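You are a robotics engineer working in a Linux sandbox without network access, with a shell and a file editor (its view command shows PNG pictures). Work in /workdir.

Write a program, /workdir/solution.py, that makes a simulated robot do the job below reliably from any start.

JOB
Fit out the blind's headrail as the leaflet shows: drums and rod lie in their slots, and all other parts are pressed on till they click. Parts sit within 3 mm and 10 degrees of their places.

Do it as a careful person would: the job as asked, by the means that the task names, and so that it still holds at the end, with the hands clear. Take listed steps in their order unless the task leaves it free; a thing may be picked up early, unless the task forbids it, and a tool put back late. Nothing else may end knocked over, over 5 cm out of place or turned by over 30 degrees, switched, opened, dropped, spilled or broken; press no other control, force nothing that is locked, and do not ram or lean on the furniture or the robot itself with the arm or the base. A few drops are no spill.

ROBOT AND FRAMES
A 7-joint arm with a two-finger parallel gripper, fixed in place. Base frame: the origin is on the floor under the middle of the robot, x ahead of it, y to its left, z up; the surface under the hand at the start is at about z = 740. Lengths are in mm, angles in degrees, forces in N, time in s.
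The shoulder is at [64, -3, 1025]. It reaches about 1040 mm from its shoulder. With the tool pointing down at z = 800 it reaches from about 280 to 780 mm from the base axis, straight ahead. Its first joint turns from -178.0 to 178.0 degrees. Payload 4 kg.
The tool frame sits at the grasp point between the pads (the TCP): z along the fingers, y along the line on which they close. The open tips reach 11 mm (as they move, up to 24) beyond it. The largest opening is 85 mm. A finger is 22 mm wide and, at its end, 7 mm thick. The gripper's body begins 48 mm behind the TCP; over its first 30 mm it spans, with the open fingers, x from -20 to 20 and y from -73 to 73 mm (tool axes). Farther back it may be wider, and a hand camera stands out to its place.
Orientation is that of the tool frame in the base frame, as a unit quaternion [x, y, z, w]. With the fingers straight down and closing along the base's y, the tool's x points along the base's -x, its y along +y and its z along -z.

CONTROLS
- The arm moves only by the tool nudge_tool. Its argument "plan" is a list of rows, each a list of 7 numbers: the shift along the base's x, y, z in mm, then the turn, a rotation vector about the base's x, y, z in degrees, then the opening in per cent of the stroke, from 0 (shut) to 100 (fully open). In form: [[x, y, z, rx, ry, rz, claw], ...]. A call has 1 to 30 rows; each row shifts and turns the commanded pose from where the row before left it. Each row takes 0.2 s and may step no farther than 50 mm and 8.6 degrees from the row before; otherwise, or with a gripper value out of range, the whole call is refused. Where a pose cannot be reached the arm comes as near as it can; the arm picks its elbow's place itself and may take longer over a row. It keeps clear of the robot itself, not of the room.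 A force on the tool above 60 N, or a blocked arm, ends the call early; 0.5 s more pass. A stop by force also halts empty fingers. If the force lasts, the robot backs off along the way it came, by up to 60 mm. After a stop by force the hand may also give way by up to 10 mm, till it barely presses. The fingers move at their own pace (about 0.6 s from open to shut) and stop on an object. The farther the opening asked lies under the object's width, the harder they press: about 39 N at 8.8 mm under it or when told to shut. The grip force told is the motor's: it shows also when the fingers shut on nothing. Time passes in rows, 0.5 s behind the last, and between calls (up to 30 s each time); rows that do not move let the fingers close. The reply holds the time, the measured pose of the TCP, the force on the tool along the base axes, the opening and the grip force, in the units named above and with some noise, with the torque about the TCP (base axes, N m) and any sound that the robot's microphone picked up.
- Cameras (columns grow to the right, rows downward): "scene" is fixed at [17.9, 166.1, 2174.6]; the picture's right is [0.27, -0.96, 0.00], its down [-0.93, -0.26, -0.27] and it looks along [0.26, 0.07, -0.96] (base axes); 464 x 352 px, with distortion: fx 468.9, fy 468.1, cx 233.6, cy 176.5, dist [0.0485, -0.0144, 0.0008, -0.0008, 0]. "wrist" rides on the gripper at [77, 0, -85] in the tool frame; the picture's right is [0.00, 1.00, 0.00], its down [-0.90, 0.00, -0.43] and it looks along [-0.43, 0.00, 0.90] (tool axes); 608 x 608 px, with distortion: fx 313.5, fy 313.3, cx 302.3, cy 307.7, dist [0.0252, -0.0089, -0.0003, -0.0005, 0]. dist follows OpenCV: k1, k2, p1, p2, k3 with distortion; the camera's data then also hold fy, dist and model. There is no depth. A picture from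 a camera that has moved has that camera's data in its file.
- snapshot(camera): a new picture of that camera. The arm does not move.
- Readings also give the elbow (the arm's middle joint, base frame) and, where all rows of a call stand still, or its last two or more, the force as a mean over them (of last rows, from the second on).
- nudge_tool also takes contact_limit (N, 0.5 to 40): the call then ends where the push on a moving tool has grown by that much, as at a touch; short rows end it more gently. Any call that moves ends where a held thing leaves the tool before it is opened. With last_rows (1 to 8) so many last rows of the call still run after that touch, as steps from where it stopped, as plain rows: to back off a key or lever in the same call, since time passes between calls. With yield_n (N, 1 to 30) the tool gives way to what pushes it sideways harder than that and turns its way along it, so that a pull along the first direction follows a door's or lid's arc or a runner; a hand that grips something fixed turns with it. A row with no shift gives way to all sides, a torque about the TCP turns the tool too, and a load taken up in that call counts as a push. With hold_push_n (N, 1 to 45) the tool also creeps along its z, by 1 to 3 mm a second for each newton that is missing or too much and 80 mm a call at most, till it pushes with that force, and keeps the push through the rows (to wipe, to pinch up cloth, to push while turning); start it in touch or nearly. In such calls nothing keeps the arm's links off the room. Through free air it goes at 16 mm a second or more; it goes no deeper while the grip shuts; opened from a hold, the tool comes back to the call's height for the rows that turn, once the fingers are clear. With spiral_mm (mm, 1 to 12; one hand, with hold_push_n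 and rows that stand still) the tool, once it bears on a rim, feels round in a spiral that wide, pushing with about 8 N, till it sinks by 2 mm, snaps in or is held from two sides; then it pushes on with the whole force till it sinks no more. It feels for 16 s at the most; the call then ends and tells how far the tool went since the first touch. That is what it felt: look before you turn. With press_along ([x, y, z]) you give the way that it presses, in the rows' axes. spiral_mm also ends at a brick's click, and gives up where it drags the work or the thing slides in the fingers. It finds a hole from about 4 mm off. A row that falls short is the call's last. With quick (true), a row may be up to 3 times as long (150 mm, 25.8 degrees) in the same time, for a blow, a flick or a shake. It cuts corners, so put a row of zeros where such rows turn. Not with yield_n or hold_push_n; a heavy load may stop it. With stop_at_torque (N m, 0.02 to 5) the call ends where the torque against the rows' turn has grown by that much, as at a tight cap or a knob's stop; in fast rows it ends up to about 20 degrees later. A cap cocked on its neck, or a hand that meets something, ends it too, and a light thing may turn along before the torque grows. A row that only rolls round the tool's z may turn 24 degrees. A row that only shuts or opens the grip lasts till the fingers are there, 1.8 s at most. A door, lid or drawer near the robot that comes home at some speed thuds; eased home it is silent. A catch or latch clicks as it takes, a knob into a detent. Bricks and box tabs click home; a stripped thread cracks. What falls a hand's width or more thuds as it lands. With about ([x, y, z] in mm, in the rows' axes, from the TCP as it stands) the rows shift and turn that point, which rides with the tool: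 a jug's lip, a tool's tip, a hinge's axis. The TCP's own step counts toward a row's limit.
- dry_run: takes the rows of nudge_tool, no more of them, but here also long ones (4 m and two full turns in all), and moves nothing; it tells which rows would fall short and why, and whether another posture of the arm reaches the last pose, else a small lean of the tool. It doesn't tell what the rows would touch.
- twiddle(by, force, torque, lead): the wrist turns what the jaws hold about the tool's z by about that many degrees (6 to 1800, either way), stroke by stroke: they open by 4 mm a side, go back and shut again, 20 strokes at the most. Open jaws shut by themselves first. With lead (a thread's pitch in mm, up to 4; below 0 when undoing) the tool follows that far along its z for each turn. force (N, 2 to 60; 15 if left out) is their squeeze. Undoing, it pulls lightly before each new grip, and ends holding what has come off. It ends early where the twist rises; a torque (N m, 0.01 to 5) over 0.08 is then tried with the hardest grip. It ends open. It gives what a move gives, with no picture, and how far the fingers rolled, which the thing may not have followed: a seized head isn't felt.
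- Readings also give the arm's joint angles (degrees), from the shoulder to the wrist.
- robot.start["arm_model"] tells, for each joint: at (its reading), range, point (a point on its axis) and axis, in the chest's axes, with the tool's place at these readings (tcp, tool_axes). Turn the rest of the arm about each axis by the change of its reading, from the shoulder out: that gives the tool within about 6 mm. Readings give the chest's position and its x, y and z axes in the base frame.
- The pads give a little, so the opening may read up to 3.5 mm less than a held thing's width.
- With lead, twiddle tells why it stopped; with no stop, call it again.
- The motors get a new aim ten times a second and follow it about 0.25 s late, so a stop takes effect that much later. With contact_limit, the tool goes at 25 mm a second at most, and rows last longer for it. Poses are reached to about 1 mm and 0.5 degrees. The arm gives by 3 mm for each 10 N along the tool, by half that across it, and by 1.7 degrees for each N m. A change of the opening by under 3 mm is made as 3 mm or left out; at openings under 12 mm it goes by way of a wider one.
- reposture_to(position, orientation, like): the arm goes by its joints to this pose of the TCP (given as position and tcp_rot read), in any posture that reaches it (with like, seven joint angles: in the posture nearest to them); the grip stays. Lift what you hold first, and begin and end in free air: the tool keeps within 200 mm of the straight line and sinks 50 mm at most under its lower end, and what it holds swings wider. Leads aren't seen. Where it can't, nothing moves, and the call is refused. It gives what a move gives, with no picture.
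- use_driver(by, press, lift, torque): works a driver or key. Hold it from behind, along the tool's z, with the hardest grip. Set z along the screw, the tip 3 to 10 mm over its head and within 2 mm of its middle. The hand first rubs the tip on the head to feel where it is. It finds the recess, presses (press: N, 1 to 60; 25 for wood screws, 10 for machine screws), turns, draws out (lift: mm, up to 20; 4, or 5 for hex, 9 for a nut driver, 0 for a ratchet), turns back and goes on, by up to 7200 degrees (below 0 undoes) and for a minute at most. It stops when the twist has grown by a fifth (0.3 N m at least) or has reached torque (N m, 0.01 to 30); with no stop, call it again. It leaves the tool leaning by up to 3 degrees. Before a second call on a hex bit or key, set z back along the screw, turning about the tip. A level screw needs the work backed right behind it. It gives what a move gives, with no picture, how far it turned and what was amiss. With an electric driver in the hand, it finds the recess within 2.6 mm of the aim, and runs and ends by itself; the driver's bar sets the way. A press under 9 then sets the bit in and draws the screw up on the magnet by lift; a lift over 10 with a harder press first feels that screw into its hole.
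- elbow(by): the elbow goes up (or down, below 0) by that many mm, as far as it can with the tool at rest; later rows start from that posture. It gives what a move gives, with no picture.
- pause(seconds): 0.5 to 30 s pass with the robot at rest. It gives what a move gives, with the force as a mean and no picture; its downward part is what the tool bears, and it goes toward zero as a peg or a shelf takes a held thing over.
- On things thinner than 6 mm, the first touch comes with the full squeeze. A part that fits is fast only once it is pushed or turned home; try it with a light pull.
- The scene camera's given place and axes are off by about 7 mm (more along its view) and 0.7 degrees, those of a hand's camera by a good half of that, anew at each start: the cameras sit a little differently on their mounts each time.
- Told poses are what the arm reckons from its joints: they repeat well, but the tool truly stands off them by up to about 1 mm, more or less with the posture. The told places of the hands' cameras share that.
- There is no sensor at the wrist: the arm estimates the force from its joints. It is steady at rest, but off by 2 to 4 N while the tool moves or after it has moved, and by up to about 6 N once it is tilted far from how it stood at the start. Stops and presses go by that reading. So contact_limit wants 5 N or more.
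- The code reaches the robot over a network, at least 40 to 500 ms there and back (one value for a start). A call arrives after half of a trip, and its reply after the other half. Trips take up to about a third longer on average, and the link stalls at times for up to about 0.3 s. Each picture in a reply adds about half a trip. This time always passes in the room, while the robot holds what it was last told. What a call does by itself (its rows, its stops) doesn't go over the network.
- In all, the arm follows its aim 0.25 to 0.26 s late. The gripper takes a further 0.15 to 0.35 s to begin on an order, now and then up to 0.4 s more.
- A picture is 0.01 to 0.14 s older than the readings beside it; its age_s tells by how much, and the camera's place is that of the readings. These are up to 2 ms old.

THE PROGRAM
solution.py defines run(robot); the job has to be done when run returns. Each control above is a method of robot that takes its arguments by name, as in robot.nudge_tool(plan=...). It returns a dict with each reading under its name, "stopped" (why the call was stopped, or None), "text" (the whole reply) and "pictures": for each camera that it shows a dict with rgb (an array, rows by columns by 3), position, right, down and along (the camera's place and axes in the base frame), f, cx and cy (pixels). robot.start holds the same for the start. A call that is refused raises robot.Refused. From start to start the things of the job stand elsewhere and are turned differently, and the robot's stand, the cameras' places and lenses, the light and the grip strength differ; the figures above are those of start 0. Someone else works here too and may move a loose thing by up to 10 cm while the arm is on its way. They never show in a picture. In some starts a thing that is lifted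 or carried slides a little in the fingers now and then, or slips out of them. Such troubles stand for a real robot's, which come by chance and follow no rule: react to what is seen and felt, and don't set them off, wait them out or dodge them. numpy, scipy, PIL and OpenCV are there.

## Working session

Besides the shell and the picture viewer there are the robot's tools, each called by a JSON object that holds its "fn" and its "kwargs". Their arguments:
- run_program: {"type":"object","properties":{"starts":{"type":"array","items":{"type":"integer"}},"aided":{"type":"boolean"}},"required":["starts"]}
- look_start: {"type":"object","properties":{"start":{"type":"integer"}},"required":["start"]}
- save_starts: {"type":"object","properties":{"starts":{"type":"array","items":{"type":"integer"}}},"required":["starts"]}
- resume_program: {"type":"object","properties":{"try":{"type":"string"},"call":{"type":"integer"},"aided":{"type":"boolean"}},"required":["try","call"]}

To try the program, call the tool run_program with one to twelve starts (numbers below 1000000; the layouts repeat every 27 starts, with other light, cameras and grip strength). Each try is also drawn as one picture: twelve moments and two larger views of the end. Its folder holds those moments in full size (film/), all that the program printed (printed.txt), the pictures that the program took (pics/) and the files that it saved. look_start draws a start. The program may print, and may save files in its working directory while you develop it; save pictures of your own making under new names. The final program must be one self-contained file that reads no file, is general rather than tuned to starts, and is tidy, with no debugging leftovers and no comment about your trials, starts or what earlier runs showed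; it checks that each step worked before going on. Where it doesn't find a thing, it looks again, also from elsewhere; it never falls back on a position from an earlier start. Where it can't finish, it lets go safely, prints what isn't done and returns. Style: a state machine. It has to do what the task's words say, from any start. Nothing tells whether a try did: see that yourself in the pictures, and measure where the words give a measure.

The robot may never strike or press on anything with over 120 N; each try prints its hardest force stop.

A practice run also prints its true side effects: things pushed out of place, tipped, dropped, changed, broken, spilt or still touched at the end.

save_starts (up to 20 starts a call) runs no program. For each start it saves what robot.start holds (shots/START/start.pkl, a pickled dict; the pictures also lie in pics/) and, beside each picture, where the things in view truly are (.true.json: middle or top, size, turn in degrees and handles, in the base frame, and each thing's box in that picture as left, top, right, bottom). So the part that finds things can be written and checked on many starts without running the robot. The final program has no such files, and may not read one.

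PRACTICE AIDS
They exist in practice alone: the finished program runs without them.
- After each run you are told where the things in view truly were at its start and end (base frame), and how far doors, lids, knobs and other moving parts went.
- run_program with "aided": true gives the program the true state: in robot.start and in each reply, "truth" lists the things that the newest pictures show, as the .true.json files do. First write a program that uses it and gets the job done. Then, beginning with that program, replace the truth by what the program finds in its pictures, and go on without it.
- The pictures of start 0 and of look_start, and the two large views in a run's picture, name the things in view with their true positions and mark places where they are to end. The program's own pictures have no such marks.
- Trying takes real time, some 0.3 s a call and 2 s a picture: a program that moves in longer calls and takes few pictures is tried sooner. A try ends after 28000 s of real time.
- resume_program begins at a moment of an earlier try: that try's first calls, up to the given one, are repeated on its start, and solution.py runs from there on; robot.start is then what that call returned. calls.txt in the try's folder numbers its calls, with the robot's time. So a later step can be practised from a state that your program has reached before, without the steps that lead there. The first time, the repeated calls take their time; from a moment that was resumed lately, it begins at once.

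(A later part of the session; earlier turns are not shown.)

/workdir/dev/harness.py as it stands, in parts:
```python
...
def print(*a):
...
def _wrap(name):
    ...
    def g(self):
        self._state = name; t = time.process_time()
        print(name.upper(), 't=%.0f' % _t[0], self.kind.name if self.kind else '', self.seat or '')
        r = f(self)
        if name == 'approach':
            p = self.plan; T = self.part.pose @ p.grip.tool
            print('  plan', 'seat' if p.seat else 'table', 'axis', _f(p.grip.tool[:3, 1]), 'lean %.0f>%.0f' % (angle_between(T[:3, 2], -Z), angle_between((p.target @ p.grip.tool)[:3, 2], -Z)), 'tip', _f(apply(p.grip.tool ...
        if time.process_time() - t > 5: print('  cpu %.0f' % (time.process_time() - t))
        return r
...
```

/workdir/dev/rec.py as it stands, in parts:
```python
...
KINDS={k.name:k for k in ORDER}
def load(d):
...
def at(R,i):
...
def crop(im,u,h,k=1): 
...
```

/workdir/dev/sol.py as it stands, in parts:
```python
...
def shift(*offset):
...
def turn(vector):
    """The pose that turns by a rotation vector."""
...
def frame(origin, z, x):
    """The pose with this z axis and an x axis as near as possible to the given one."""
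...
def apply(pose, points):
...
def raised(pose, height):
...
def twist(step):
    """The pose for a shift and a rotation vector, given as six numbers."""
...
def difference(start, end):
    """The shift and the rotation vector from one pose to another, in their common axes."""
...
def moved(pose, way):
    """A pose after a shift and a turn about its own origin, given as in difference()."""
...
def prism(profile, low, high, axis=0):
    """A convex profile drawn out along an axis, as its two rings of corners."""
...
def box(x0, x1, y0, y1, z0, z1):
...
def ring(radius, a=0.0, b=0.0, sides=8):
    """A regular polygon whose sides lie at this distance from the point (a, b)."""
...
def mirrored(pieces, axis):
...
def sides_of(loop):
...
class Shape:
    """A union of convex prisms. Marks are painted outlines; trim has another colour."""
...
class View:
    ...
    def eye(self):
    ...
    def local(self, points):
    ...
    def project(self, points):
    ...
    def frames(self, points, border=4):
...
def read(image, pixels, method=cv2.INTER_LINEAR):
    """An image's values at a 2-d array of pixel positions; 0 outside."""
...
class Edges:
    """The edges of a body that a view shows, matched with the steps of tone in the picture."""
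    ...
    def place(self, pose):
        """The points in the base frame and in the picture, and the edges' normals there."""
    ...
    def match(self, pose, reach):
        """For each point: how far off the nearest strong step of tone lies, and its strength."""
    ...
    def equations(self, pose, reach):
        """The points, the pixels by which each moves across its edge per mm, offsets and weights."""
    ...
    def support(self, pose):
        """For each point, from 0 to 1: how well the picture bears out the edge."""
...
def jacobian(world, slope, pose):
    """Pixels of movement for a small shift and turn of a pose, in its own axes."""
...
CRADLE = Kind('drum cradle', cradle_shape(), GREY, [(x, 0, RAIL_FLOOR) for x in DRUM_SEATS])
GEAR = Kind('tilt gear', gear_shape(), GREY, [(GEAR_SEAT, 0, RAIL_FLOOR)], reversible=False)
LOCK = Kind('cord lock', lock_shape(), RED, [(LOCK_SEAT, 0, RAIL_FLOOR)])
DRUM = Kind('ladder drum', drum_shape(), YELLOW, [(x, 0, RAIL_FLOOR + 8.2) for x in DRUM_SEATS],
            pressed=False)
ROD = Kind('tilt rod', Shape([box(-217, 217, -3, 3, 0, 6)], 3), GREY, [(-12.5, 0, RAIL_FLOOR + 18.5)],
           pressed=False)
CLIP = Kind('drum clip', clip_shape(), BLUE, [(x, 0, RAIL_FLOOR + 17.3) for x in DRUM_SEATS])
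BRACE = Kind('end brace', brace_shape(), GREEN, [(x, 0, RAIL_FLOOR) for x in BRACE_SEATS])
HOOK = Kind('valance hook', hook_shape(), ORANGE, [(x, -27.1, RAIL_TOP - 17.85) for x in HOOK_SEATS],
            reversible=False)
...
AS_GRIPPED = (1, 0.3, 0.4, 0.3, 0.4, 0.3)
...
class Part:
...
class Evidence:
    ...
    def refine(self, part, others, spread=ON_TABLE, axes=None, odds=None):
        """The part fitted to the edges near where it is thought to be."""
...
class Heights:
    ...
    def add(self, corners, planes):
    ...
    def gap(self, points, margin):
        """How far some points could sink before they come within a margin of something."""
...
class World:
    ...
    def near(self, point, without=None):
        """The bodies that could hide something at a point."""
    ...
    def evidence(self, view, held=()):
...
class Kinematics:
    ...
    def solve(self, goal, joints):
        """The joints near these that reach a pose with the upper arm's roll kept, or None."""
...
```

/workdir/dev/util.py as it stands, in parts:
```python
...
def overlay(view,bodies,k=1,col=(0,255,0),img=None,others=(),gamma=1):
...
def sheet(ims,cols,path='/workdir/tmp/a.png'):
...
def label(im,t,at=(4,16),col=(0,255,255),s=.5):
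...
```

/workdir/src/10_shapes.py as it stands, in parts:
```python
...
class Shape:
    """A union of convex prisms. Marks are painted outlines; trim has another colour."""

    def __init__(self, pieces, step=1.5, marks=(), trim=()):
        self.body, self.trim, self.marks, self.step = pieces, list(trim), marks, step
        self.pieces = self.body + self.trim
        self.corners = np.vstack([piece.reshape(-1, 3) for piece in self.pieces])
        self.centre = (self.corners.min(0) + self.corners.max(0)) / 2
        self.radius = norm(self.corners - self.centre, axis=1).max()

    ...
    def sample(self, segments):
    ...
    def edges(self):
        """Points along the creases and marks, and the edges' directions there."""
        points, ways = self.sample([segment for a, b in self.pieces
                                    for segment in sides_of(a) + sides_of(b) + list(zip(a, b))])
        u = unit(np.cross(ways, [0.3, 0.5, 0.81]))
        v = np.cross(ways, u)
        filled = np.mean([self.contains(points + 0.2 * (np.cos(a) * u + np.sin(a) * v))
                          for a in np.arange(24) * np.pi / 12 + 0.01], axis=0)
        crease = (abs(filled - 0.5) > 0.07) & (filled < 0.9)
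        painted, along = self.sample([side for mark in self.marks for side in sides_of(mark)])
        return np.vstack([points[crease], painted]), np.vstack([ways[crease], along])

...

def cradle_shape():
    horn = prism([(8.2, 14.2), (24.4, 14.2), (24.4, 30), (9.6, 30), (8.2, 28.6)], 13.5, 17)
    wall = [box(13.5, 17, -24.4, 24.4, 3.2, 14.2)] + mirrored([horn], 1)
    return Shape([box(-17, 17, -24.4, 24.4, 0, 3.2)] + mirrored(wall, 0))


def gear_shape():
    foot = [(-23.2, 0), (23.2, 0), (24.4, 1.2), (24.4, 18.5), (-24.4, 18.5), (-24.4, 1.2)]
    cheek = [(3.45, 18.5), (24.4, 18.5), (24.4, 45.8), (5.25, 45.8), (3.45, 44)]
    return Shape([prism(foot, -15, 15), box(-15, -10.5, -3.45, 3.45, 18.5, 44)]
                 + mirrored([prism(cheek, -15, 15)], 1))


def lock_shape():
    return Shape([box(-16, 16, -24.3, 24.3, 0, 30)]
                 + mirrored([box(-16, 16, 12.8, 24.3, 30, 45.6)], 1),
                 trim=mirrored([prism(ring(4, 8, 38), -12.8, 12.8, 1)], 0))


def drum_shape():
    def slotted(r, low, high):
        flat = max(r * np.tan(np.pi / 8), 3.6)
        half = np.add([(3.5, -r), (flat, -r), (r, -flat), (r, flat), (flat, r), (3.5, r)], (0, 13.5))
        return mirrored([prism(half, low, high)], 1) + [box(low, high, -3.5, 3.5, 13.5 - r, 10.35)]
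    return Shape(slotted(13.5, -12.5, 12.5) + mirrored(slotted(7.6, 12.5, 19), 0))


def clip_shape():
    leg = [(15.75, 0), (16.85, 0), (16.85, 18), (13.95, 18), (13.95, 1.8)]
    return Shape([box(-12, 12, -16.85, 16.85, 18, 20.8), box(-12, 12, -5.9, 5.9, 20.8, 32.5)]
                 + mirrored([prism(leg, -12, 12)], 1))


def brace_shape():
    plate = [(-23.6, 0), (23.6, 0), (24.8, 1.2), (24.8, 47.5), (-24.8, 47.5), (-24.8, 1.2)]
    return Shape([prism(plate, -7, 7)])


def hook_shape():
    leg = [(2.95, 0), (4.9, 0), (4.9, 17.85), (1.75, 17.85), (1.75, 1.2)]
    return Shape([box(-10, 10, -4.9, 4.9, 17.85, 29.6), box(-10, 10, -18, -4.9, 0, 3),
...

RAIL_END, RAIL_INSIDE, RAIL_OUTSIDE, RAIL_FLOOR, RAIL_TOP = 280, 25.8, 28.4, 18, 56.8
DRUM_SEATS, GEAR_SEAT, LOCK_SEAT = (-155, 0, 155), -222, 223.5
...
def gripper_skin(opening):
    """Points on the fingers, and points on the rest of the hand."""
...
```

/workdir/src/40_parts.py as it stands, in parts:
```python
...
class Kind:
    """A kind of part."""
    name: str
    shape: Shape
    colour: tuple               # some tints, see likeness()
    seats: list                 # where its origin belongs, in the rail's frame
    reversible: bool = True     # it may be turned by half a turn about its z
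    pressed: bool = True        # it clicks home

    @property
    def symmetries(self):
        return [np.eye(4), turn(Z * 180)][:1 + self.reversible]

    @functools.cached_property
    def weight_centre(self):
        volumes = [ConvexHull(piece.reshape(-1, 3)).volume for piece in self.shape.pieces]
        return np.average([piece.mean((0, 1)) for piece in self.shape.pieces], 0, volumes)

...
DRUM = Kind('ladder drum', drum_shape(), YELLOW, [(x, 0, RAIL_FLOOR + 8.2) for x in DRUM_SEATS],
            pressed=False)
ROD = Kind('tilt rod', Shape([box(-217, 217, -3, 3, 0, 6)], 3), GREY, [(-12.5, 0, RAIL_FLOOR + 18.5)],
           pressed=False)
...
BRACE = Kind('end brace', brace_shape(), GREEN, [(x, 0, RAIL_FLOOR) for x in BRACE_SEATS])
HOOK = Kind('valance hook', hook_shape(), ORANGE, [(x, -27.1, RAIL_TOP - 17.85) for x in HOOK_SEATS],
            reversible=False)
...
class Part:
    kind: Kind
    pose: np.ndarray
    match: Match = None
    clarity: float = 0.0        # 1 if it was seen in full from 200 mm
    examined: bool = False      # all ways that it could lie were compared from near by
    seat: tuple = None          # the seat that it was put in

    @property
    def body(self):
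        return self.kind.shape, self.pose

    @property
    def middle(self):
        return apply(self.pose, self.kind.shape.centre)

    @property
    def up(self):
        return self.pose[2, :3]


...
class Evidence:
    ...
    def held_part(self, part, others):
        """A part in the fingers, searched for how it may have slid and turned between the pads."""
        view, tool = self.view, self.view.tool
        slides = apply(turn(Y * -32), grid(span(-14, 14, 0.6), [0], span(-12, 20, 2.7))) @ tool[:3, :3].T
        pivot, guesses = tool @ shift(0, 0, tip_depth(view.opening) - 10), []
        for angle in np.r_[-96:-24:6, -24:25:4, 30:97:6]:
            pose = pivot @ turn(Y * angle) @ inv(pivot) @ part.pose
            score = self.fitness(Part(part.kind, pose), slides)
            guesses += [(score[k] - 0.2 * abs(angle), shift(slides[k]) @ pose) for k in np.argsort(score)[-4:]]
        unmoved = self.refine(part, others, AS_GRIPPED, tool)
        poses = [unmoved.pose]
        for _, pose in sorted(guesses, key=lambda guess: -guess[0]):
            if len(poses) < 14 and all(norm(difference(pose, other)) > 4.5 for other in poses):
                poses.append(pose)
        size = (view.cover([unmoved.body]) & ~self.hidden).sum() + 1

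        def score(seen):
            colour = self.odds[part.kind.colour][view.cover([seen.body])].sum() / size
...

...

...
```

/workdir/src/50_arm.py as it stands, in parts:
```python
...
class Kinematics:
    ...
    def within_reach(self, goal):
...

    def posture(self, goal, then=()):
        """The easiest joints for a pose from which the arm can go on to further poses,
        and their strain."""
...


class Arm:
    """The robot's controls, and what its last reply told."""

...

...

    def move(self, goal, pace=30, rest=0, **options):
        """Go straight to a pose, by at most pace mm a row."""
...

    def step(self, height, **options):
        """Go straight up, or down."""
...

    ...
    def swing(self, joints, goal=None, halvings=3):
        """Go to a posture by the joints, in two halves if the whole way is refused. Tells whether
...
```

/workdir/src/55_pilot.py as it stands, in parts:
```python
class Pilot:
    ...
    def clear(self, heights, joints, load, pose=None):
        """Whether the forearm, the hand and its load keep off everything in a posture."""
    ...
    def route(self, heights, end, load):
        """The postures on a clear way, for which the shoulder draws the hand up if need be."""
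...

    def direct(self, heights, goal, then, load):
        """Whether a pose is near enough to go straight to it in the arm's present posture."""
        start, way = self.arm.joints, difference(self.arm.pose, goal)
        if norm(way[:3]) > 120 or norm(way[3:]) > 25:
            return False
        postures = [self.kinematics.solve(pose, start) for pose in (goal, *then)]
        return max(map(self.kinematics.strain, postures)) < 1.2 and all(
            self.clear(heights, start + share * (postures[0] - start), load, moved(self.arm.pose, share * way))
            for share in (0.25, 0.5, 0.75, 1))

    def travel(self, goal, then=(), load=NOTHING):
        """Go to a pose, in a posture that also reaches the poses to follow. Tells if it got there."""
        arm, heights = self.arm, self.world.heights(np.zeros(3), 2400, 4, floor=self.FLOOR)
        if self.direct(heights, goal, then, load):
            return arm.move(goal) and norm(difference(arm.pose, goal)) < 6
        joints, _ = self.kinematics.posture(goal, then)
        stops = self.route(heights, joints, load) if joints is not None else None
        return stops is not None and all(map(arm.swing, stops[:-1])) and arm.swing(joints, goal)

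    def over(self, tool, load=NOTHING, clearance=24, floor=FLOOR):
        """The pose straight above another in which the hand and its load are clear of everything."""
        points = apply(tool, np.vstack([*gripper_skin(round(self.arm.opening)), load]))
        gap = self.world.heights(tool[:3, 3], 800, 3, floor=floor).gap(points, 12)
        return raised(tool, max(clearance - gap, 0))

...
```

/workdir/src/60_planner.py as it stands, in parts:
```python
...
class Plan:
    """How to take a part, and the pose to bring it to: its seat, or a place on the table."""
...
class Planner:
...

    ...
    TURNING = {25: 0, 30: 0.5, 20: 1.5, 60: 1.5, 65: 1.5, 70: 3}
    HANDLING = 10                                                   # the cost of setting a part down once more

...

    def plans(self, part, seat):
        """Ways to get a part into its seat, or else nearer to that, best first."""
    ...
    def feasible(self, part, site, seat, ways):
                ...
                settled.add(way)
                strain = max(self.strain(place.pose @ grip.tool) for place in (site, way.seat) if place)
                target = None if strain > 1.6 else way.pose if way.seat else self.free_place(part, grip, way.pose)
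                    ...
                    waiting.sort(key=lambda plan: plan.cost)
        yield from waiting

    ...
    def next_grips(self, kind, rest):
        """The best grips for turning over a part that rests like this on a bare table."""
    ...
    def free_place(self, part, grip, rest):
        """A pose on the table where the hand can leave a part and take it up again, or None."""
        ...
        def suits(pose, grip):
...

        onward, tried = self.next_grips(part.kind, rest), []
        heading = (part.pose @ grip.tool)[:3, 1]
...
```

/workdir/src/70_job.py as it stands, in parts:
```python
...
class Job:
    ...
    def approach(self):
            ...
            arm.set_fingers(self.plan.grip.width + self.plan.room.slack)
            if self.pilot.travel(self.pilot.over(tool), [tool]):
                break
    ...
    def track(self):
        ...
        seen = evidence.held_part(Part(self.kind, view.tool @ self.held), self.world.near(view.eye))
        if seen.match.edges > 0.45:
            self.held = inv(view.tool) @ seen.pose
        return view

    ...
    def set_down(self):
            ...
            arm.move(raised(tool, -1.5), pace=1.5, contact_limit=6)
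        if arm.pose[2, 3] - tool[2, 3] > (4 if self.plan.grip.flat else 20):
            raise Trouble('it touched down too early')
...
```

```bash
cd /workdir/dev; cat > fit4.py <<'EOF'
# refine a part's dimensions on recorded pictures: fit4.py kind run...
from rec import *
from scipy.sparse import lil_matrix
def O(p): return type('o',(),p)
def clip(p):
    g=O(p);leg=[(g.wi+g.c,0),(g.wo,0),(g.wo,g.h),(g.wi,g.h),(g.wi,g.cz)]
    return Shape([box(-g.lb,g.lb,-g.wo,g.wo,g.h,g.hb),box(-g.lt,g.lt,-g.wt,g.wt,g.hb,g.H)]+mirrored([prism(leg,-g.lb,g.lb)],1))
def lock(p):
    g=O(p);foot=[(-g.w+g.c,0),(g.w-g.c,0),(g.w,g.cz),(g.w,g.h),(-g.w,g.h),(-g.w,g.cz)]
    return Shape([prism(foot,-g.l,g.l)]+mirrored([box(-g.l,g.l,g.wi,g.w,g.h,g.H)],1),trim=mirrored([prism(ring(g.r,g.rx,g.rz),-g.wi,g.wi,1)],0))
def gear(p):
    g=O(p);foot=[(-g.w+g.c,0),(g.w-g.c,0),(g.w,g.cz),(g.w,g.h),(-g.w,g.h),(-g.w,g.cz)];cheek=[(g.s,g.h),(g.w,g.h),(g.w,g.H),(g.s+g.sc,g.H),(g.s,g.H-g.sz)]
    return Shape([prism(foot,-g.l,g.l),box(-g.l,g.b,-g.s,g.s,g.h,g.bh)]+mirrored([prism(cheek,-g.l,g.l)],1))
def brace(p):
    g=O(p);return Shape([prism([(-g.w+g.c,0),(g.w-g.c,0),(g.w,g.cz),(g.w,g.H),(-g.w,g.H),(-g.w,g.cz)],-g.l,g.l)])
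def cradle(p):
    g=O(p);horn=prism([(g.s,g.h),(g.w,g.h),(g.w,g.H),(g.s+g.sc,g.H),(g.s,g.H-g.sz)],g.li,g.l)
    return Shape([box(-g.l,g.l,-g.w,g.w,0,g.f)]+mirrored([box(g.li,g.l,-g.w,g.w,g.f,g.h)]+mirrored([horn],1),0))
def hook(p):
    g=O(p);leg=[(g.s+g.c,0),(g.w,0),(g.w,g.h),(g.s,g.h),(g.s,g.cz)]
    return Shape([box(-g.l,g.l,-g.w,g.w,g.h,g.H),box(-g.l,g.l,-g.o,-g.w,g.z0,g.f),box(-g.l,g.l,-g.o,-g.i,g.f,g.lip)]+mirrored([prism(leg,-g.l,g.l)],1))
def drum(p):
    g=O(p)
    def slotted(r,flat,low,high):
        half=np.add([(g.s,-r),(flat,-r),(r,-flat),(r,flat),(flat,r),(g.s,r)],(0,13.5))
        return mirrored([prism(half,low,high)],1)+[box(low,high,-g.s,g.s,13.5-r,g.f)]
    return Shape(slotted(g.R,g.F,-g.l,g.l)+mirrored(slotted(g.r,g.f2,g.l,g.L),0))
def rod(p):
    g=O(p);return Shape([box(-g.l,g.l,-g.w,g.w,0,g.h)],3)
M={'clip':(CLIP,clip,dict(wi=13.95,wo=16.85,c=1.8,cz=1.8,h=18,hb=20.8,H=32.5,lb=12,lt=12,wt=5.9)),
'lock':(LOCK,lock,dict(w=24.3,c=1.2,cz=1.6,h=30,H=45.6,l=16,wi=12.8,r=4,rx=8,rz=38)),
'gear':(GEAR,gear,dict(w=24.4,c=1.2,cz=1.2,h=18.5,H=45.8,l=15,s=3.45,sc=1.8,sz=1.8,b=-10.5,bh=44)),
'brace':(BRACE,brace,dict(w=24.8,c=1.5,cz=2.5,H=47.5,l=7)),
'cradle':(CRADLE,cradle,dict(s=8.2,h=14.2,w=24.4,H=30,sc=1.4,sz=1.4,li=13.5,l=17,f=3.2)),
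'hook':(HOOK,hook,dict(s=1.75,c=1.2,cz=1.2,w=4.9,h=17.85,H=29.6,l=10,o=18,i=15,f=3,z0=0,lip=10.6)),
'drum':(DRUM,drum,dict(s=3.5,f=10.35,R=13.5,F=5.6,r=7.6,f2=3.6,l=12.5,L=19)),
'rod':(ROD,rod,dict(l=217,w=3,h=6))}
kind,make,par=M[sys.argv[1]];keys=list(par);p0=np.array([float(par[k]) for k in keys]);p=p0.copy();obs=[]
for run in sys.argv[2:]:
  R=load(run);last=None
  for i,r in enumerate(R['rec']):
    if r['wood'] is None: continue
    first=r['held'] is not None and last is None;last=r['held'];r,v,w=at(R,i);ev=None
    c=[(Part(kind,v.tool@r['held']),'hand')] if first and r['kind']==kind.name else []
    c+=[(q,'seat' if q.seat else 'table') for q in w.parts if q.kind is kind and norm(q.middle-v.eye)<215 and v.frames(q.middle,50)]
    for q,where in c:
        ev=ev or w.evidence(v);o=w.near(q.middle,q)+([(KINDS[r['kind']].shape,v.tool@r['held'])] if r['held'] is not None and where!='hand' else [])
        if where=='seat': continue
        s=ev.refine(q,o,*((AS_GRIPPED,v.tool) if where=='hand' else ()))
        if s.match.edges>.55 and s.match.shading>(.8 if kind is DRUM and where!='hand' else -9) and len(Edges(v,*s.body,o))>60: obs.append([v,s.pose,where,o,np.zeros(6),f'{run}:{i}'])
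print(len(obs),'views',sum(o[2]=='hand' for o in obs),'in hand')
def segs(sh): return np.array([s for a,b in sh.pieces for s in sides_of(a)+sides_of(b)+list(zip(a,b))])
for reach in (2,2,1.5,1.5,1.5):
    sh=make(dict(zip(keys,p)));S=segs(sh);dS=[(segs(make(dict(zip(keys,p+np.eye(len(p))[j]*.01))))-S)/.01 for j in range(len(p))]
    n=len(p)+6*len(obs);H=np.zeros((n,n));g=np.zeros(n);res=[];sup=[]
    for k,(v,T,where,o,st,_) in enumerate(obs):
        e=Edges(v,sh,T,o);world,slope,off,wt=e.equations(T,reach)
        d=S[:,1]-S[:,0];t=np.clip(((e.points[:,None]-S[:,0])*d).sum(2)/np.maximum((d*d).sum(1),1e-9),0,1);dist=norm(S[:,0]+t[...,None]*d-e.points[:,None],axis=2);j=dist.argmin(1);t=t[np.arange(len(j)),j][:,None]
        A=np.array([((D[j,0]*(1-t)+D[j,1]*t)@T[:3,:3].T*slope).sum(1) for D in dS]).T
        ax=v.tool if where=='hand' else np.eye(4);piv=frame(apply(T,sh.centre),ax[:3,2],ax[:3,0]);J=np.c_[A,jacobian(world,slope,piv)]
        wt=wt/(1+(off/(.3*reach))**2)*(3 if where=='hand' else 1);ix=np.r_[:len(p),len(p)+6*k+np.arange(6)]
        H[np.ix_(ix,ix)]+=J.T@(J*wt[:,None]);g[ix]+=J.T@(wt*off);pr=(1.5/np.array((1,.4,.4,.3,.3,.3) if where=='hand' else (5,5,.6,.15,.15,15)))**2
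        H[ix[-6:],ix[-6:]]+=pr;g[ix[-6:]]-=pr*st;res.append(off[wt>.2]);sup.append(e.support(T).mean());obs[k].append(piv)
    H[range(len(p)),range(len(p))]+=3;g[:len(p)]-=3*(p-p0);x=np.linalg.solve(H,g);p=p+x[:len(p)]
    for k,o in enumerate(obs): piv=o.pop();s=x[len(p)+6*k:][:6];o[4]=o[4]+s;o[1]=piv@twist(s)@inv(piv)@o[1]
    print('res %.3f support %.3f'%(np.median(abs(np.concatenate(res))),np.mean(sup)),end='; ')
print();print(' '.join('%s=%.2f(%+.2f)'%(k,a,a-b) for k,a,b in zip(keys,p,p0)))
sh=make(dict(zip(keys,p)));pick=sorted(obs,key=lambda o:(o[2]!='hand',norm(o[1][:3,3]-o[0].eye)));nh=min(4,sum(o[2]=='hand' for o in obs));pick=pick[:nh]+[o for o in pick if o[2]!='hand'][:16:2][:8-nh]
ims=[]
for v,T,where,o,st,name in pick:
    m=apply(T,sh.centre);z=int(np.clip(round(150/(min(sh.radius,40)*v.focal[0]/v.local(m)[2])),2,6));ims.append(label(crop(overlay(v,[(sh,T)],k=z,others=o,gamma=.6),v.project(m)*z,190),name))
sheet(ims,4,'/workdir/tmp/%s.png'%sys.argv[1])
EOF
export OMP_NUM_THREADS=1; (for k in clip lock gear brace; do echo $k; python3 fit4.py $k 016; done > ../tmp/o1.txt 2>&1 &  for k in cradle hook drum rod; do echo $k; python3 fit4.py $k 016; done > ../tmp/o2.txt 2>&1; wait); cat ../tmp/o1.txt ../tmp/o2.txt | cut -c1-260
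```

```text
clip
25 views 5 in hand
res 0.218 support 0.821; res 0.193 support 0.836; res 0.188 support 0.838; res 0.187 support 0.838; res 0.186 support 0.838; 
wi=13.95(-0.00) wo=16.78(-0.07) c=1.33(-0.47) cz=1.76(-0.04) h=18.23(+0.23) hb=21.02(+0.22) H=32.65(+0.15) lb=11.89(-0.11) lt=11.88(-0.12) wt=5.87(-0.03)
lock
11 views 3 in hand
res 0.356 support 0.663; res 0.328 support 0.685; res 0.287 support 0.689; res 0.276 support 0.695; res 0.276 support 0.698; 
w=24.32(+0.02) c=1.20(-0.00) cz=0.09(-1.51) h=29.85(-0.15) H=45.70(+0.10) l=15.77(-0.23) wi=12.81(+0.01) r=3.91(-0.09) rx=8.00(+0.00) rz=38.23(+0.23)
gear
7 views 2 in hand
res 0.253 support 0.757; res 0.186 support 0.806; res 0.172 support 0.812; res 0.168 support 0.812; res 0.166 support 0.812; 
w=24.49(+0.09) c=1.33(+0.13) cz=1.21(+0.01) h=18.69(+0.19) H=46.03(+0.23) l=14.88(-0.12) s=3.52(+0.07) sc=1.53(-0.27) sz=2.06(+0.26) b=-10.19(+0.31) bh=44.82(+0.82)
brace
21 views 4 in hand
res 0.206 support 0.818; res 0.170 support 0.862; res 0.162 support 0.868; res 0.155 support 0.870; res 0.153 support 0.868; 
w=24.78(-0.02) c=2.25(+0.75) cz=1.55(-0.95) H=47.54(+0.04) l=6.82(-0.18)
cradle
9 views 3 in hand
res 0.233 support 0.781; res 0.193 support 0.803; res 0.179 support 0.808; res 0.176 support 0.809; res 0.177 support 0.810; 
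s=8.17(-0.03) h=14.38(+0.18) w=24.33(-0.07) H=30.12(+0.12) sc=1.32(-0.08) sz=2.18(+0.78) li=13.60(+0.10) l=16.93(-0.07) f=3.62(+0.42)
hook
8 views 0 in hand
res 0.229 support 0.838; res 0.192 support 0.847; res 0.187 support 0.851; res 0.187 support 0.851; res 0.184 support 0.853; 
s=1.83(+0.08) c=1.15(-0.05) cz=1.46(+0.26) w=4.91(+0.01) h=18.01(+0.16) H=29.69(+0.09) l=9.82(-0.18) o=17.93(-0.07) i=15.13(+0.13) f=2.89(-0.11) z0=0.07(+0.07) lip=10.76(+0.16)
drum
33 views 8 in hand
res 0.252 support 0.736; res 0.243 support 0.742; res 0.228 support 0.743; res 0.227 support 0.743; res 0.226 support 0.741; 
s=3.47(-0.03) f=10.42(+0.07) R=13.48(-0.02) F=5.63(+0.03) r=7.50(-0.10) f2=3.42(-0.18) l=12.55(+0.05) L=18.91(-0.09)
rod
8 views 1 in hand
res 0.153 support 0.894; res 0.140 support 0.915; res 0.141 support 0.915; res 0.140 support 0.915; res 0.139 support 0.915; 
l=217.02(+0.02) w=2.95(-0.05) h=5.71(-0.29)
```

```bash
cd /workdir/tmp; python3 -c "
import cv2,numpy as np
a,b=cv2.imread('lock.png'),cv2.imread('brace.png');cv2.imwrite('a.png',np.vstack([a,b[380:]]))"
```

```text
(no output)
```

View /workdir/tmp/a.png

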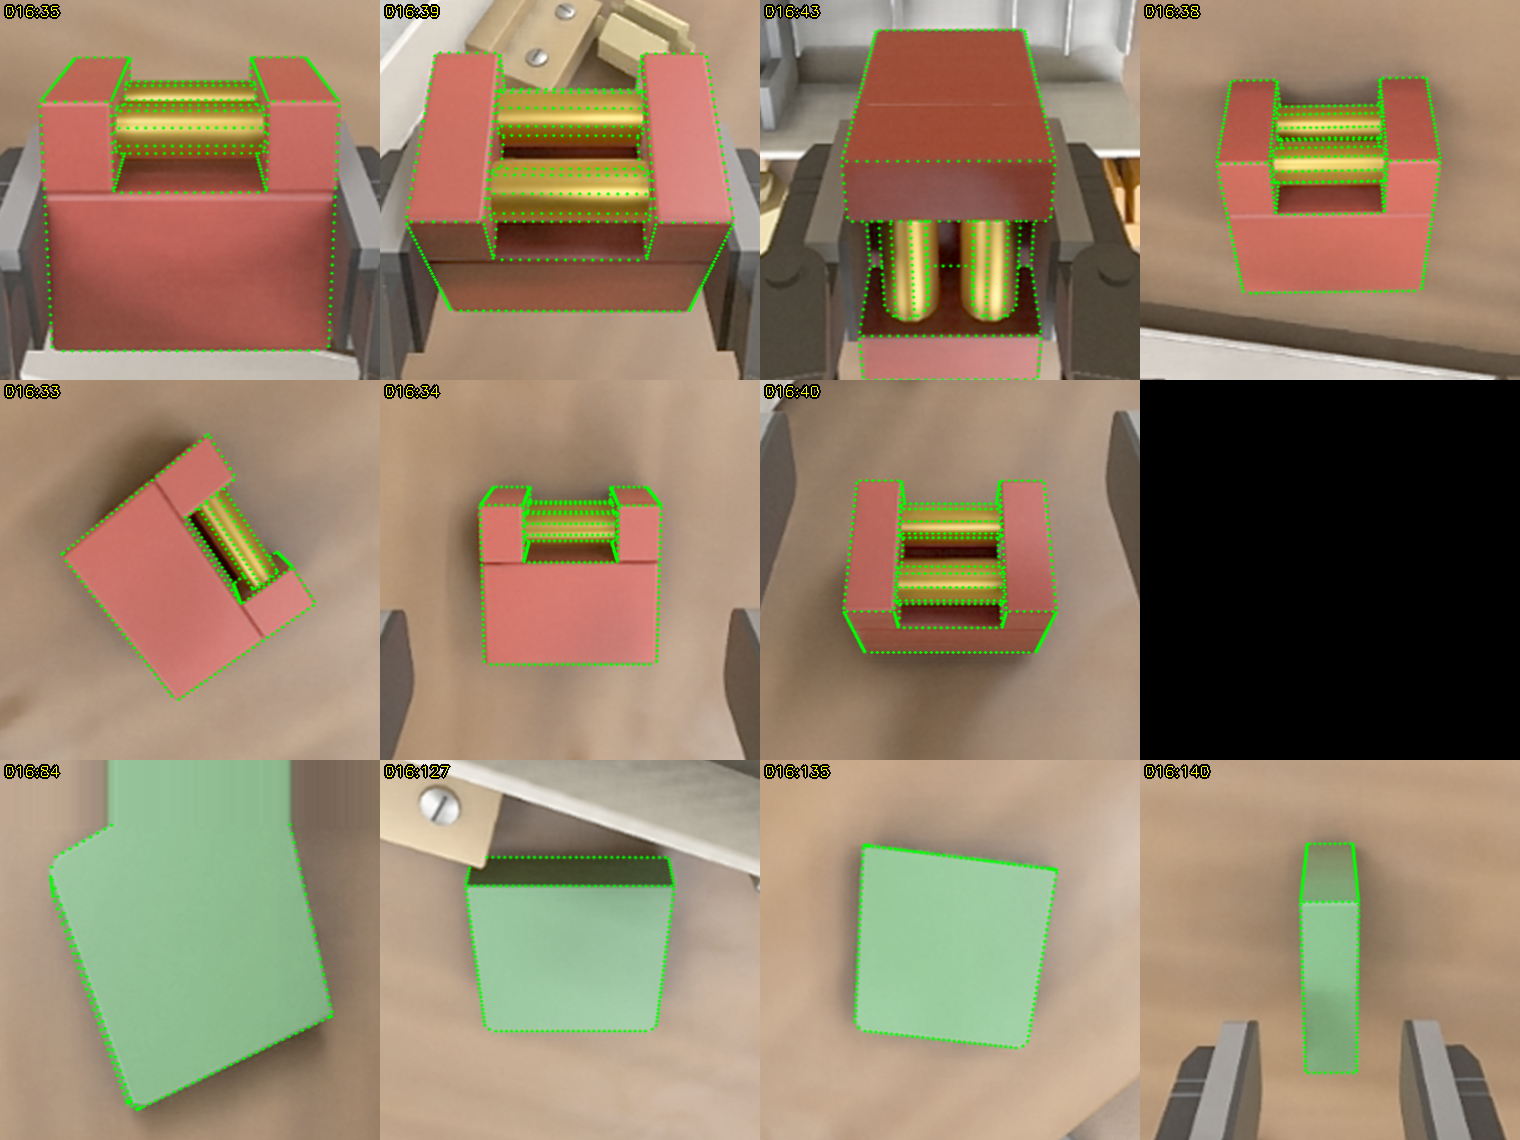

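```bash
cd /workdir; python3 - <<'EOF'
p='src/10_shapes.py';s=open(p).read()
a=s.index("def cradle_shape():");b=s.index("RAIL_END, RAIL_INSIDE")
s=s[:a]+'''def cradle_shape():
    horn = prism([(8.2, 14.4), (24.35, 14.4), (24.35, 30.1), (9.5, 30.1), (8.2, 28)], 13.55, 17)
    wall = [box(13.55, 17, -24.35, 24.35, 3.6, 14.4)] + mirrored([horn], 1)
    return Shape([box(-17, 17, -24.35, 24.35, 0, 3.6)] + mirrored(wall, 0))


def gear_shape():
    foot = [(-23.2, 0), (23.2, 0), (24.5, 1.2), (24.5, 18.7), (-24.5, 18.7), (-24.5, 1.2)]
    cheek = [(3.5, 18.7), (24.5, 18.7), (24.5, 46), (5.05, 46), (3.5, 44)]
    return Shape([prism(foot, -14.95, 14.95), box(-14.95, -10.3, -3.5, 3.5, 18.7, 44.8)]
                 + mirrored([prism(cheek, -14.95, 14.95)], 1))


def lock_shape():
    return Shape([box(-15.9, 15.9, -24.35, 24.35, 0, 29.9)]
                 + mirrored([box(-15.9, 15.9, 12.8, 24.35, 29.9, 45.7)], 1),
                 trim=mirrored([prism(ring(4, 8, 38.2), -12.8, 12.8, 1)], 0))


def drum_shape():
    def slotted(r, low, high):
        flat = max(r * np.tan(np.pi / 8), 3.6)
        half = np.add([(3.5, -r), (flat, -r), (r, -flat), (r, flat), (flat, r), (3.5, r)], (0, 13.5))
        return mirrored([prism(half, low, high)], 1) + [box(low, high, -3.5, 3.5, 13.5 - r, 10.4)]
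    return Shape(slotted(13.5, -12.5, 12.5) + mirrored(slotted(7.5, 12.5, 19), 0))


def clip_shape():
    leg = [(15.3, 0), (16.8, 0), (16.8, 18.25), (13.95, 18.25), (13.95, 1.8)]
    return Shape([box(-11.9, 11.9, -16.8, 16.8, 18.25, 21), box(-11.9, 11.9, -5.9, 5.9, 21, 32.65)]
                 + mirrored([prism(leg, -11.9, 11.9)], 1))


def brace_shape():
    plate = [(-22.7, 0), (22.7, 0), (24.8, 1.9), (24.8, 47.55), (-24.8, 47.55), (-24.8, 1.9)]
    return Shape([prism(plate, -6.9, 6.9)])


def hook_shape():
    leg = [(2.95, 0), (4.9, 0), (4.9, 18), (1.8, 18), (1.8, 1.45)]
    return Shape([box(-9.9, 9.9, -4.9, 4.9, 18, 29.7), box(-9.9, 9.9, -17.95, -4.9, 0, 2.9),
                  box(-9.9, 9.9, -17.95, -15.1, 2.9, 10.75)] + mirrored([prism(leg, -9.9, 9.9)], 1))


'''+s[b:]
s=s.replace("Marks are painted outlines; trim has another colour.","Marks are painted outlines; trim is round and has another colour.")
s=s.replace("self.sample([segment for a, b in self.pieces","self.sample([segment for a, b in self.body")
open(p,'w').write(s)

p='src/40_parts.py';s=open(p).read()
s=s.replace('''    pressed: bool = True        # it clicks home
''','''    pressed: bool = True        # it clicks home
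    leeway: float = 96          # a greater turn in the fingers could not be told by sight
''')
s=s.replace('''            pressed=False)
ROD =''','''            pressed=False, leeway=20)
ROD =''').replace('''           pressed=False)
CLIP''','''           pressed=False, leeway=24)
CLIP''')
s=s.replace("box(-217, 217, -3, 3, 0, 6)","box(-217, 217, -2.95, 2.95, 0, 5.9)")
s=s.replace("RAIL_TOP - 17.85","RAIL_TOP - 18")
s=s.replace('''        for angle in np.r_[-96:-24:6, -24:25:4, 30:97:6]:
''','''        angles = np.r_[-96:-24:6, -24:25:4, 30:97:6]
        for angle in angles[abs(angles) <= part.kind.leeway]:
''')
open(p,'w').write(s)

p='src/50_arm.py';s=open(p).read()
old=s[s.index("    def posture(self"):s.index("class Arm:")]
new='''    def follow(self, joints, path):
        """The postures along a path of poses, and the greatest strain on it."""
        postures, strain = [], self.strain(joints)
        for pose in path:
            joints, before = self.solve(pose, joints), joints
            strain = max(strain, self.strain(joints))
            if strain == np.inf or abs(joints - before).max() > 50:
                return postures, np.inf
            postures.append(joints)
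        return postures, strain

    def posture(self, goal, then=()):
        """The easiest joints for a pose from which the arm can go on along a path, and their strain."""
        best = None, np.inf
        if all(self.within_reach(pose) for pose in (goal, *then)):
            wrist = apply(goal, self.wrist) - self.points[0]
            heading = np.degrees(np.arctan2(wrist[1], wrist[0])) * self.axes[0, 2]
            for roll in (0, 25, -25, 50, -50):
                joints = self.solve(goal, [heading, 35, roll, 85, 0, 60, 0])
                if joints is None:
                    continue
                flipped = (joints * [1, 1, 1, 1, 1, -1, 1] + [0, 0, 0, 0, 180, 0, 180] + 180) % 360 - 180
                for joints in (joints, self.solve(goal, flipped)):
                    if self.strain(joints) < best[1]:
                        best = min(best, (joints, self.follow(joints, then)[1]), key=lambda option: option[1])
                if best[1] < 0.3 + 0.01 * abs(roll):
                    break
        return best


def straight_paths(start, end):
    """Poses along the straight line between two, turning the short way round and the long way."""
    line = [pose[:3, 1] * [1, 1, 0] for pose in (start, end)]
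    short = np.degrees(np.arctan2(np.cross(*line)[2], np.dot(*line)))
    for yaw in (short, short - 360 * np.sign(short)):
        way = difference(start, moved(end, np.r_[0, 0, 0, -yaw * Z]))
        count = int(max(norm(way[:3]) / 60, (abs(yaw) + norm(way[3:])) / 15)) + 1
        yield [moved(moved(start, share * way), np.r_[0, 0, 0, share * yaw * Z])
               for share in np.arange(1, count + 1) / count]


'''
s=s.replace(old,new)
old=s[s.index("    def move(self"):s.index("    def step(self")]
new='''    def move(self, *path, pace=30, rest=0, **options):
        """Go straight from pose to pose, by at most pace mm a row."""
        steps = []
        for start, goal in zip((self.aim, *path), path):
            way = difference(start, goal)
            count = int(max(norm(way[:3]) / pace, norm(way[3:]) / 6)) + 1
            steps += [way / count] * count
        return self.run(steps + [np.zeros(6)] * rest, **options)

'''
s=s.replace(old,new)
open(p,'w').write(s)

p='src/55_pilot.py';s=open(p).read()
old=s[s.index("    def direct(self"):s.index("    def over(self")]
new='''    def direct(self, heights, goal, then, load):
        """A path straight to a pose, raised where it has to be, if the arm's posture allows it."""
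        hand = np.vstack([*gripper_skin(round(self.arm.opening)), load])
        for path in straight_paths(self.arm.aim, goal):
            lifts = [0] + [max(24 - heights.gap(apply(pose, hand), 30), 0) for pose in path[:-1]] + [0]
            lifts = np.max([lifts, lifts[1:] + [0], [0] + lifts[:-1]], axis=0)
            path = [raised(pose, lift) for pose, lift in zip([self.arm.aim, *path], lifts)] + [goal]
            postures, strain = self.kinematics.follow(self.arm.joints, [*path, *then])
            if strain < 1.6 and lifts.max() < 120 and all(
                    self.clear(heights, joints, load, pose) for joints, pose in zip(postures[1:], path[1:])):
                return path
        return None

    def travel(self, goal, then=(), load=NOTHING):
        """Go to a pose, in a posture that suits the path to follow. Tells whether the arm got there."""
        arm, heights = self.arm, self.world.heights(np.zeros(3), 2400, 4, floor=self.FLOOR)
        path = self.direct(heights, goal, then, load)
        if path and (not arm.move(*path) or norm(difference(arm.pose, goal)) < 6):
            return not arm.stopped
        joints, _ = self.kinematics.posture(goal, then)
        stops = self.route(heights, joints, load) if joints is not None else None
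        return stops is not None and all(map(arm.swing, stops[:-1])) and arm.swing(joints, goal)

'''
s=s.replace(old,new)
open(p,'w').write(s)

p='src/60_planner.py';s=open(p).read()
s=s.replace('''    seat: tuple = None
    cost: float = 0.0

''','''    seat: tuple = None
    path: list = ()             # of the tool from the grip to the target, if it can go straight
    cost: float = 0.0

''')
s=s.replace('''    def plans(self, part, seat):''','''    def straight_carry(self, start, end):
        """A straight path up from one pose of the tool and down to another, and its strain.
        Where there is none, the arm has to swing from one posture into another."""
        lifted = raised(start, 80)
        options = [(path, self.kinematics.posture(lifted, path)[1]) for path in
                   ([start, lifted, *path, end] for path in straight_paths(lifted, raised(end, 80)))]
        path, strain = min(options, key=lambda option: option[1] + 0.01 * len(option[0]))
        return (path, strain) if strain < 1.4 else ([start], self.SWING + max(self.strain(start), self.strain(end)))

    def plans(self, part, seat):''')
s=s.replace('''    HANDLING = 10 ''','''    SWING = 2                                                       # its strain, see straight_carry()
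    HANDLING = 10 ''')
old=s[s.index("                strain = max(self.strain(place.pose @ grip.tool) for"):s.index("        yield from waiting")]
new='''                if max(self.strain(place.pose @ grip.tool) for place in (site, way.seat) if place) > 1.6:
                    continue
                target = way.pose if way.seat else self.free_place(part, grip, way.pose)
                if target is not None:
                    path, strain = self.straight_carry(part.pose @ grip.tool, target @ grip.tool)
                    waiting.append(Plan(part, grip, room, target, way.seat and seat, path, cost + 3 * strain))
                    waiting.sort(key=lambda plan: plan.cost)
'''
s=s.replace(old,new)
old=s[s.index("        onward, tried = self.next_grips"):]
new='''        onward, tried, found = self.next_grips(part.kind, rest), [], []
        heading = (part.pose @ grip.tool)[:3, 1]
        for spot in spots[[k for k in np.argsort(cost) if free[k] > 45]]:
            if len(tried) < 60 and len(found) < 40 and all(norm(spot - other) > 35 for other in tried):
                tried.append(spot)
                poses = [shift(spot[:2], 0) @ turn(Z * yaw) @ rest for yaw in range(0, 360, 20)]
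                for pose in sorted(poses, key=lambda pose: -(pose @ grip.tool)[:3, 1] @ heading):
                    if suits(pose, grip) and (not onward or any(suits(pose, other) for other in onward)):
                        if self.straight_carry(part.pose @ grip.tool, pose @ grip.tool)[1] < 0.9:
                            return pose
                        found.append(pose)
        return found[0] if found else None
'''
s=s.replace(old,new)
open(p,'w').write(s)

p='src/70_job.py';s=open(p).read()
s=s.replace("if self.pilot.travel(self.pilot.over(tool), [tool]):","if self.pilot.travel(self.pilot.over(tool), self.plan.path):")
s=s.replace("(4 if self.plan.grip.flat else 20)","15")
s=s.replace('''        if seen.match.edges > 0.45:
            self.held = inv(view.tool) @ seen.pose
''','''        if self.kind is ROD:        # its ends are out of sight
            seen.pose = seen.pose @ shift((inv(seen.pose) @ view.tool @ self.held)[0, 3], 0, 0)
        if seen.match.edges > 0.45:
            self.held = inv(view.tool) @ seen.pose
''')
open(p,'w').write(s)
p='dev/harness.py';s=open(p).read()
s=s.replace("'edges %.2f' % self.part.match.edges)","'edges %.2f' % self.part.match.edges, 'path', len(p.path))")
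open(p,'w').write(s)
EOF
python3 dev/build.py dev/harness.py; cat dev/t14.py
```

```text
from util import *
import os
for d in SETS[int(sys.argv[1])::int(sys.argv[2])]:
    D=dataset(d);f=f'/workdir/tmp/world{D["n"]}.pkl'
    w=World();w.rail=D['rail'];V=D['views'][1:9]
    if os.path.exists(f):
        w.leaflet,w.footings,P=pickle.load(open(f,'rb'));w.parts=[Part(next(k for k in ORDER if k.name==n),p) for n,p in P]
    else:
        w.leaflet=search_leaflet(D['views'][:1],D['leaflet'],30,30,5,2);w.learn_wood(V)
        r=w.locate_rod(D['views'][:9])
        if D['n']!=19: r.pose=w.rail@shift(0,107,16)
        for v in V: w.observe(v)
        pickle.dump((w.leaflet,w.footings,[(p.kind.name,p.pose) for p in w.parts]),open(f,'wb'))
    K=Kinematics(D['start']);pl=Planner(w,K);t0=time.time();out=[]
    for kind in ORDER:
        for seat in kind.seats:
            if not w.loose(kind): out.append('NONE');continue
            part=w.loose(kind)[0];txt=kind.name.split()[1][:2]
            for step in range(4):
                t=time.time();plan=next(pl.plans(part,seat),None)
                if plan is None: pickle.dump((D['n'],kind.name,part.pose,[(p.kind.name,p.pose) for p in w.parts if p is not part]),open(f'/workdir/tmp/np_{D["n"]}_{len(out)}.pkl','wb'));txt+=' NOPLAN '+str(apply(inv(w.rail),part.middle).round());break
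                a,b=part.pose@plan.grip.tool,plan.target@plan.grip.tool
                lean=lambda T: int(round(angle_between(T[:3,2],-Z)*np.sign(T[2,0]+1e-3)))
                txt+=f' [{"xyz"[abs(plan.grip.tool[:3,1]).argmax()]}{lean(a)}>{lean(b)} {plan.grip.cost:.0f}'+'!'*ROOMS.index(plan.room)+('' if plan.grip.flat else ' PINCH')+(f' t{time.time()-t:.0f}' if time.time()-t>4 else '')
                if plan.seat and len(sys.argv)>3: txt+=' tip'+str(apply(plan.grip.tool,[0,0,tip_depth(plan.grip.width)]).round(1))
                txt+=']'
                part.pose=plan.target
                if plan.seat: break
            part.seat=seat;part.pose=w.rail@shift(seat);out.append(txt if len(sys.argv)>3 or txt.count('[')>3 or any(k in txt for k in ('NOPLAN','!!','PINCH')) else '')
    print(D['n'],round(time.time()-t0),' '.join(out),flush=True)
```

```bash
cd /workdir/dev; sed -i "s/+('' if plan.grip.flat else ' PINCH')/+('' if plan.grip.flat else ' PINCH')+(' SWING' if len(plan.path)<2 else '')/; s/('NOPLAN','!!','PINCH')/('NOPLAN','!!','PINCH','SWING',' t')/" t14.py; export OMP_NUM_THREADS=1; (python3 t14.py 0 2 > ../tmp/o1.txt 2>&1 & python3 t14.py 1 2 > ../tmp/o2.txt 2>&1; wait); cat ../tmp/o1.txt ../tmp/o2.txt | tr -s ' ' | cut -c1-420
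```

```text
0 59 dr [y0>0 1 t6] [x0>0 3] dr [y-15>-15 1 t6] [x0>0 3] ho [y-25>65 4 t5] [y0>0 4] 
2 48 dr [y45>45 1 t10] [x0>0 3] 
7 35 
13 63 cr [y0>0 4 t14] [x0>0 2] ge [y-25>65 1 SWING] [x0>0 1] dr [x-20>-20 10! t11] ho [z15>15 12! t10] [y-25>65 4] [y0>0 3] 
19 41 cl [y-30>60 2 t5] [y0>0 2] cl [y45>45 2 t4] [y-30>60 2] [y0>0 2] 
23 51 cr [y0>0 4 t15] [x0>0 2] dr [y-30>-30 1 t6] [x0>0 3] 
1 74 NONE ge [y-20>70 0 t5] [x0>0 1] lo [z-30>-30 2 t5] [y-30>60 1] [x0>0 0] dr [x0>0 4 PINCH t17] [x0>0 3] ho [z0>0 5!! PINCH t7] [y-25>65 4] [y0>0 3] 
5 64 cr [x45>45 1 t7] [x0>0 2] cr [y0>0 4 t14] [x0>0 2] dr [y0>0 7!! t12] [x0>0 3] 
10 54 cr [y0>0 4 t15] [x0>0 2] dr [y-15>-15 1 t7] [x0>0 3] cl [y-25>65 2 t4] [y0>0 2] 
16 62 br [x-25>65 2 t6] [x-25>65 1] [x20>20 2] ho [y15>15 4 t7] [y60>-30 3] [y0>0 4] ho NOPLAN [296. 25. 10.] ho [y-15>-15 4] [y-25>65 4 t4] [y0>0 4]
20 66 cr [y0>0 4 t17] [x0>0 2] cl [y-25>65 8 t4] [y0>0 2] br [z0>0 1] [y-25>65 3 t5] [x0>0 2] ho [z30>30 6 t5] [y-25>65 4] [y0>0 3] 
25 54 dr [y30>30 3 t9] [x0>0 3] cl [y0>0 1 t10] [y-30>60 2] [y0>0 2] 
```

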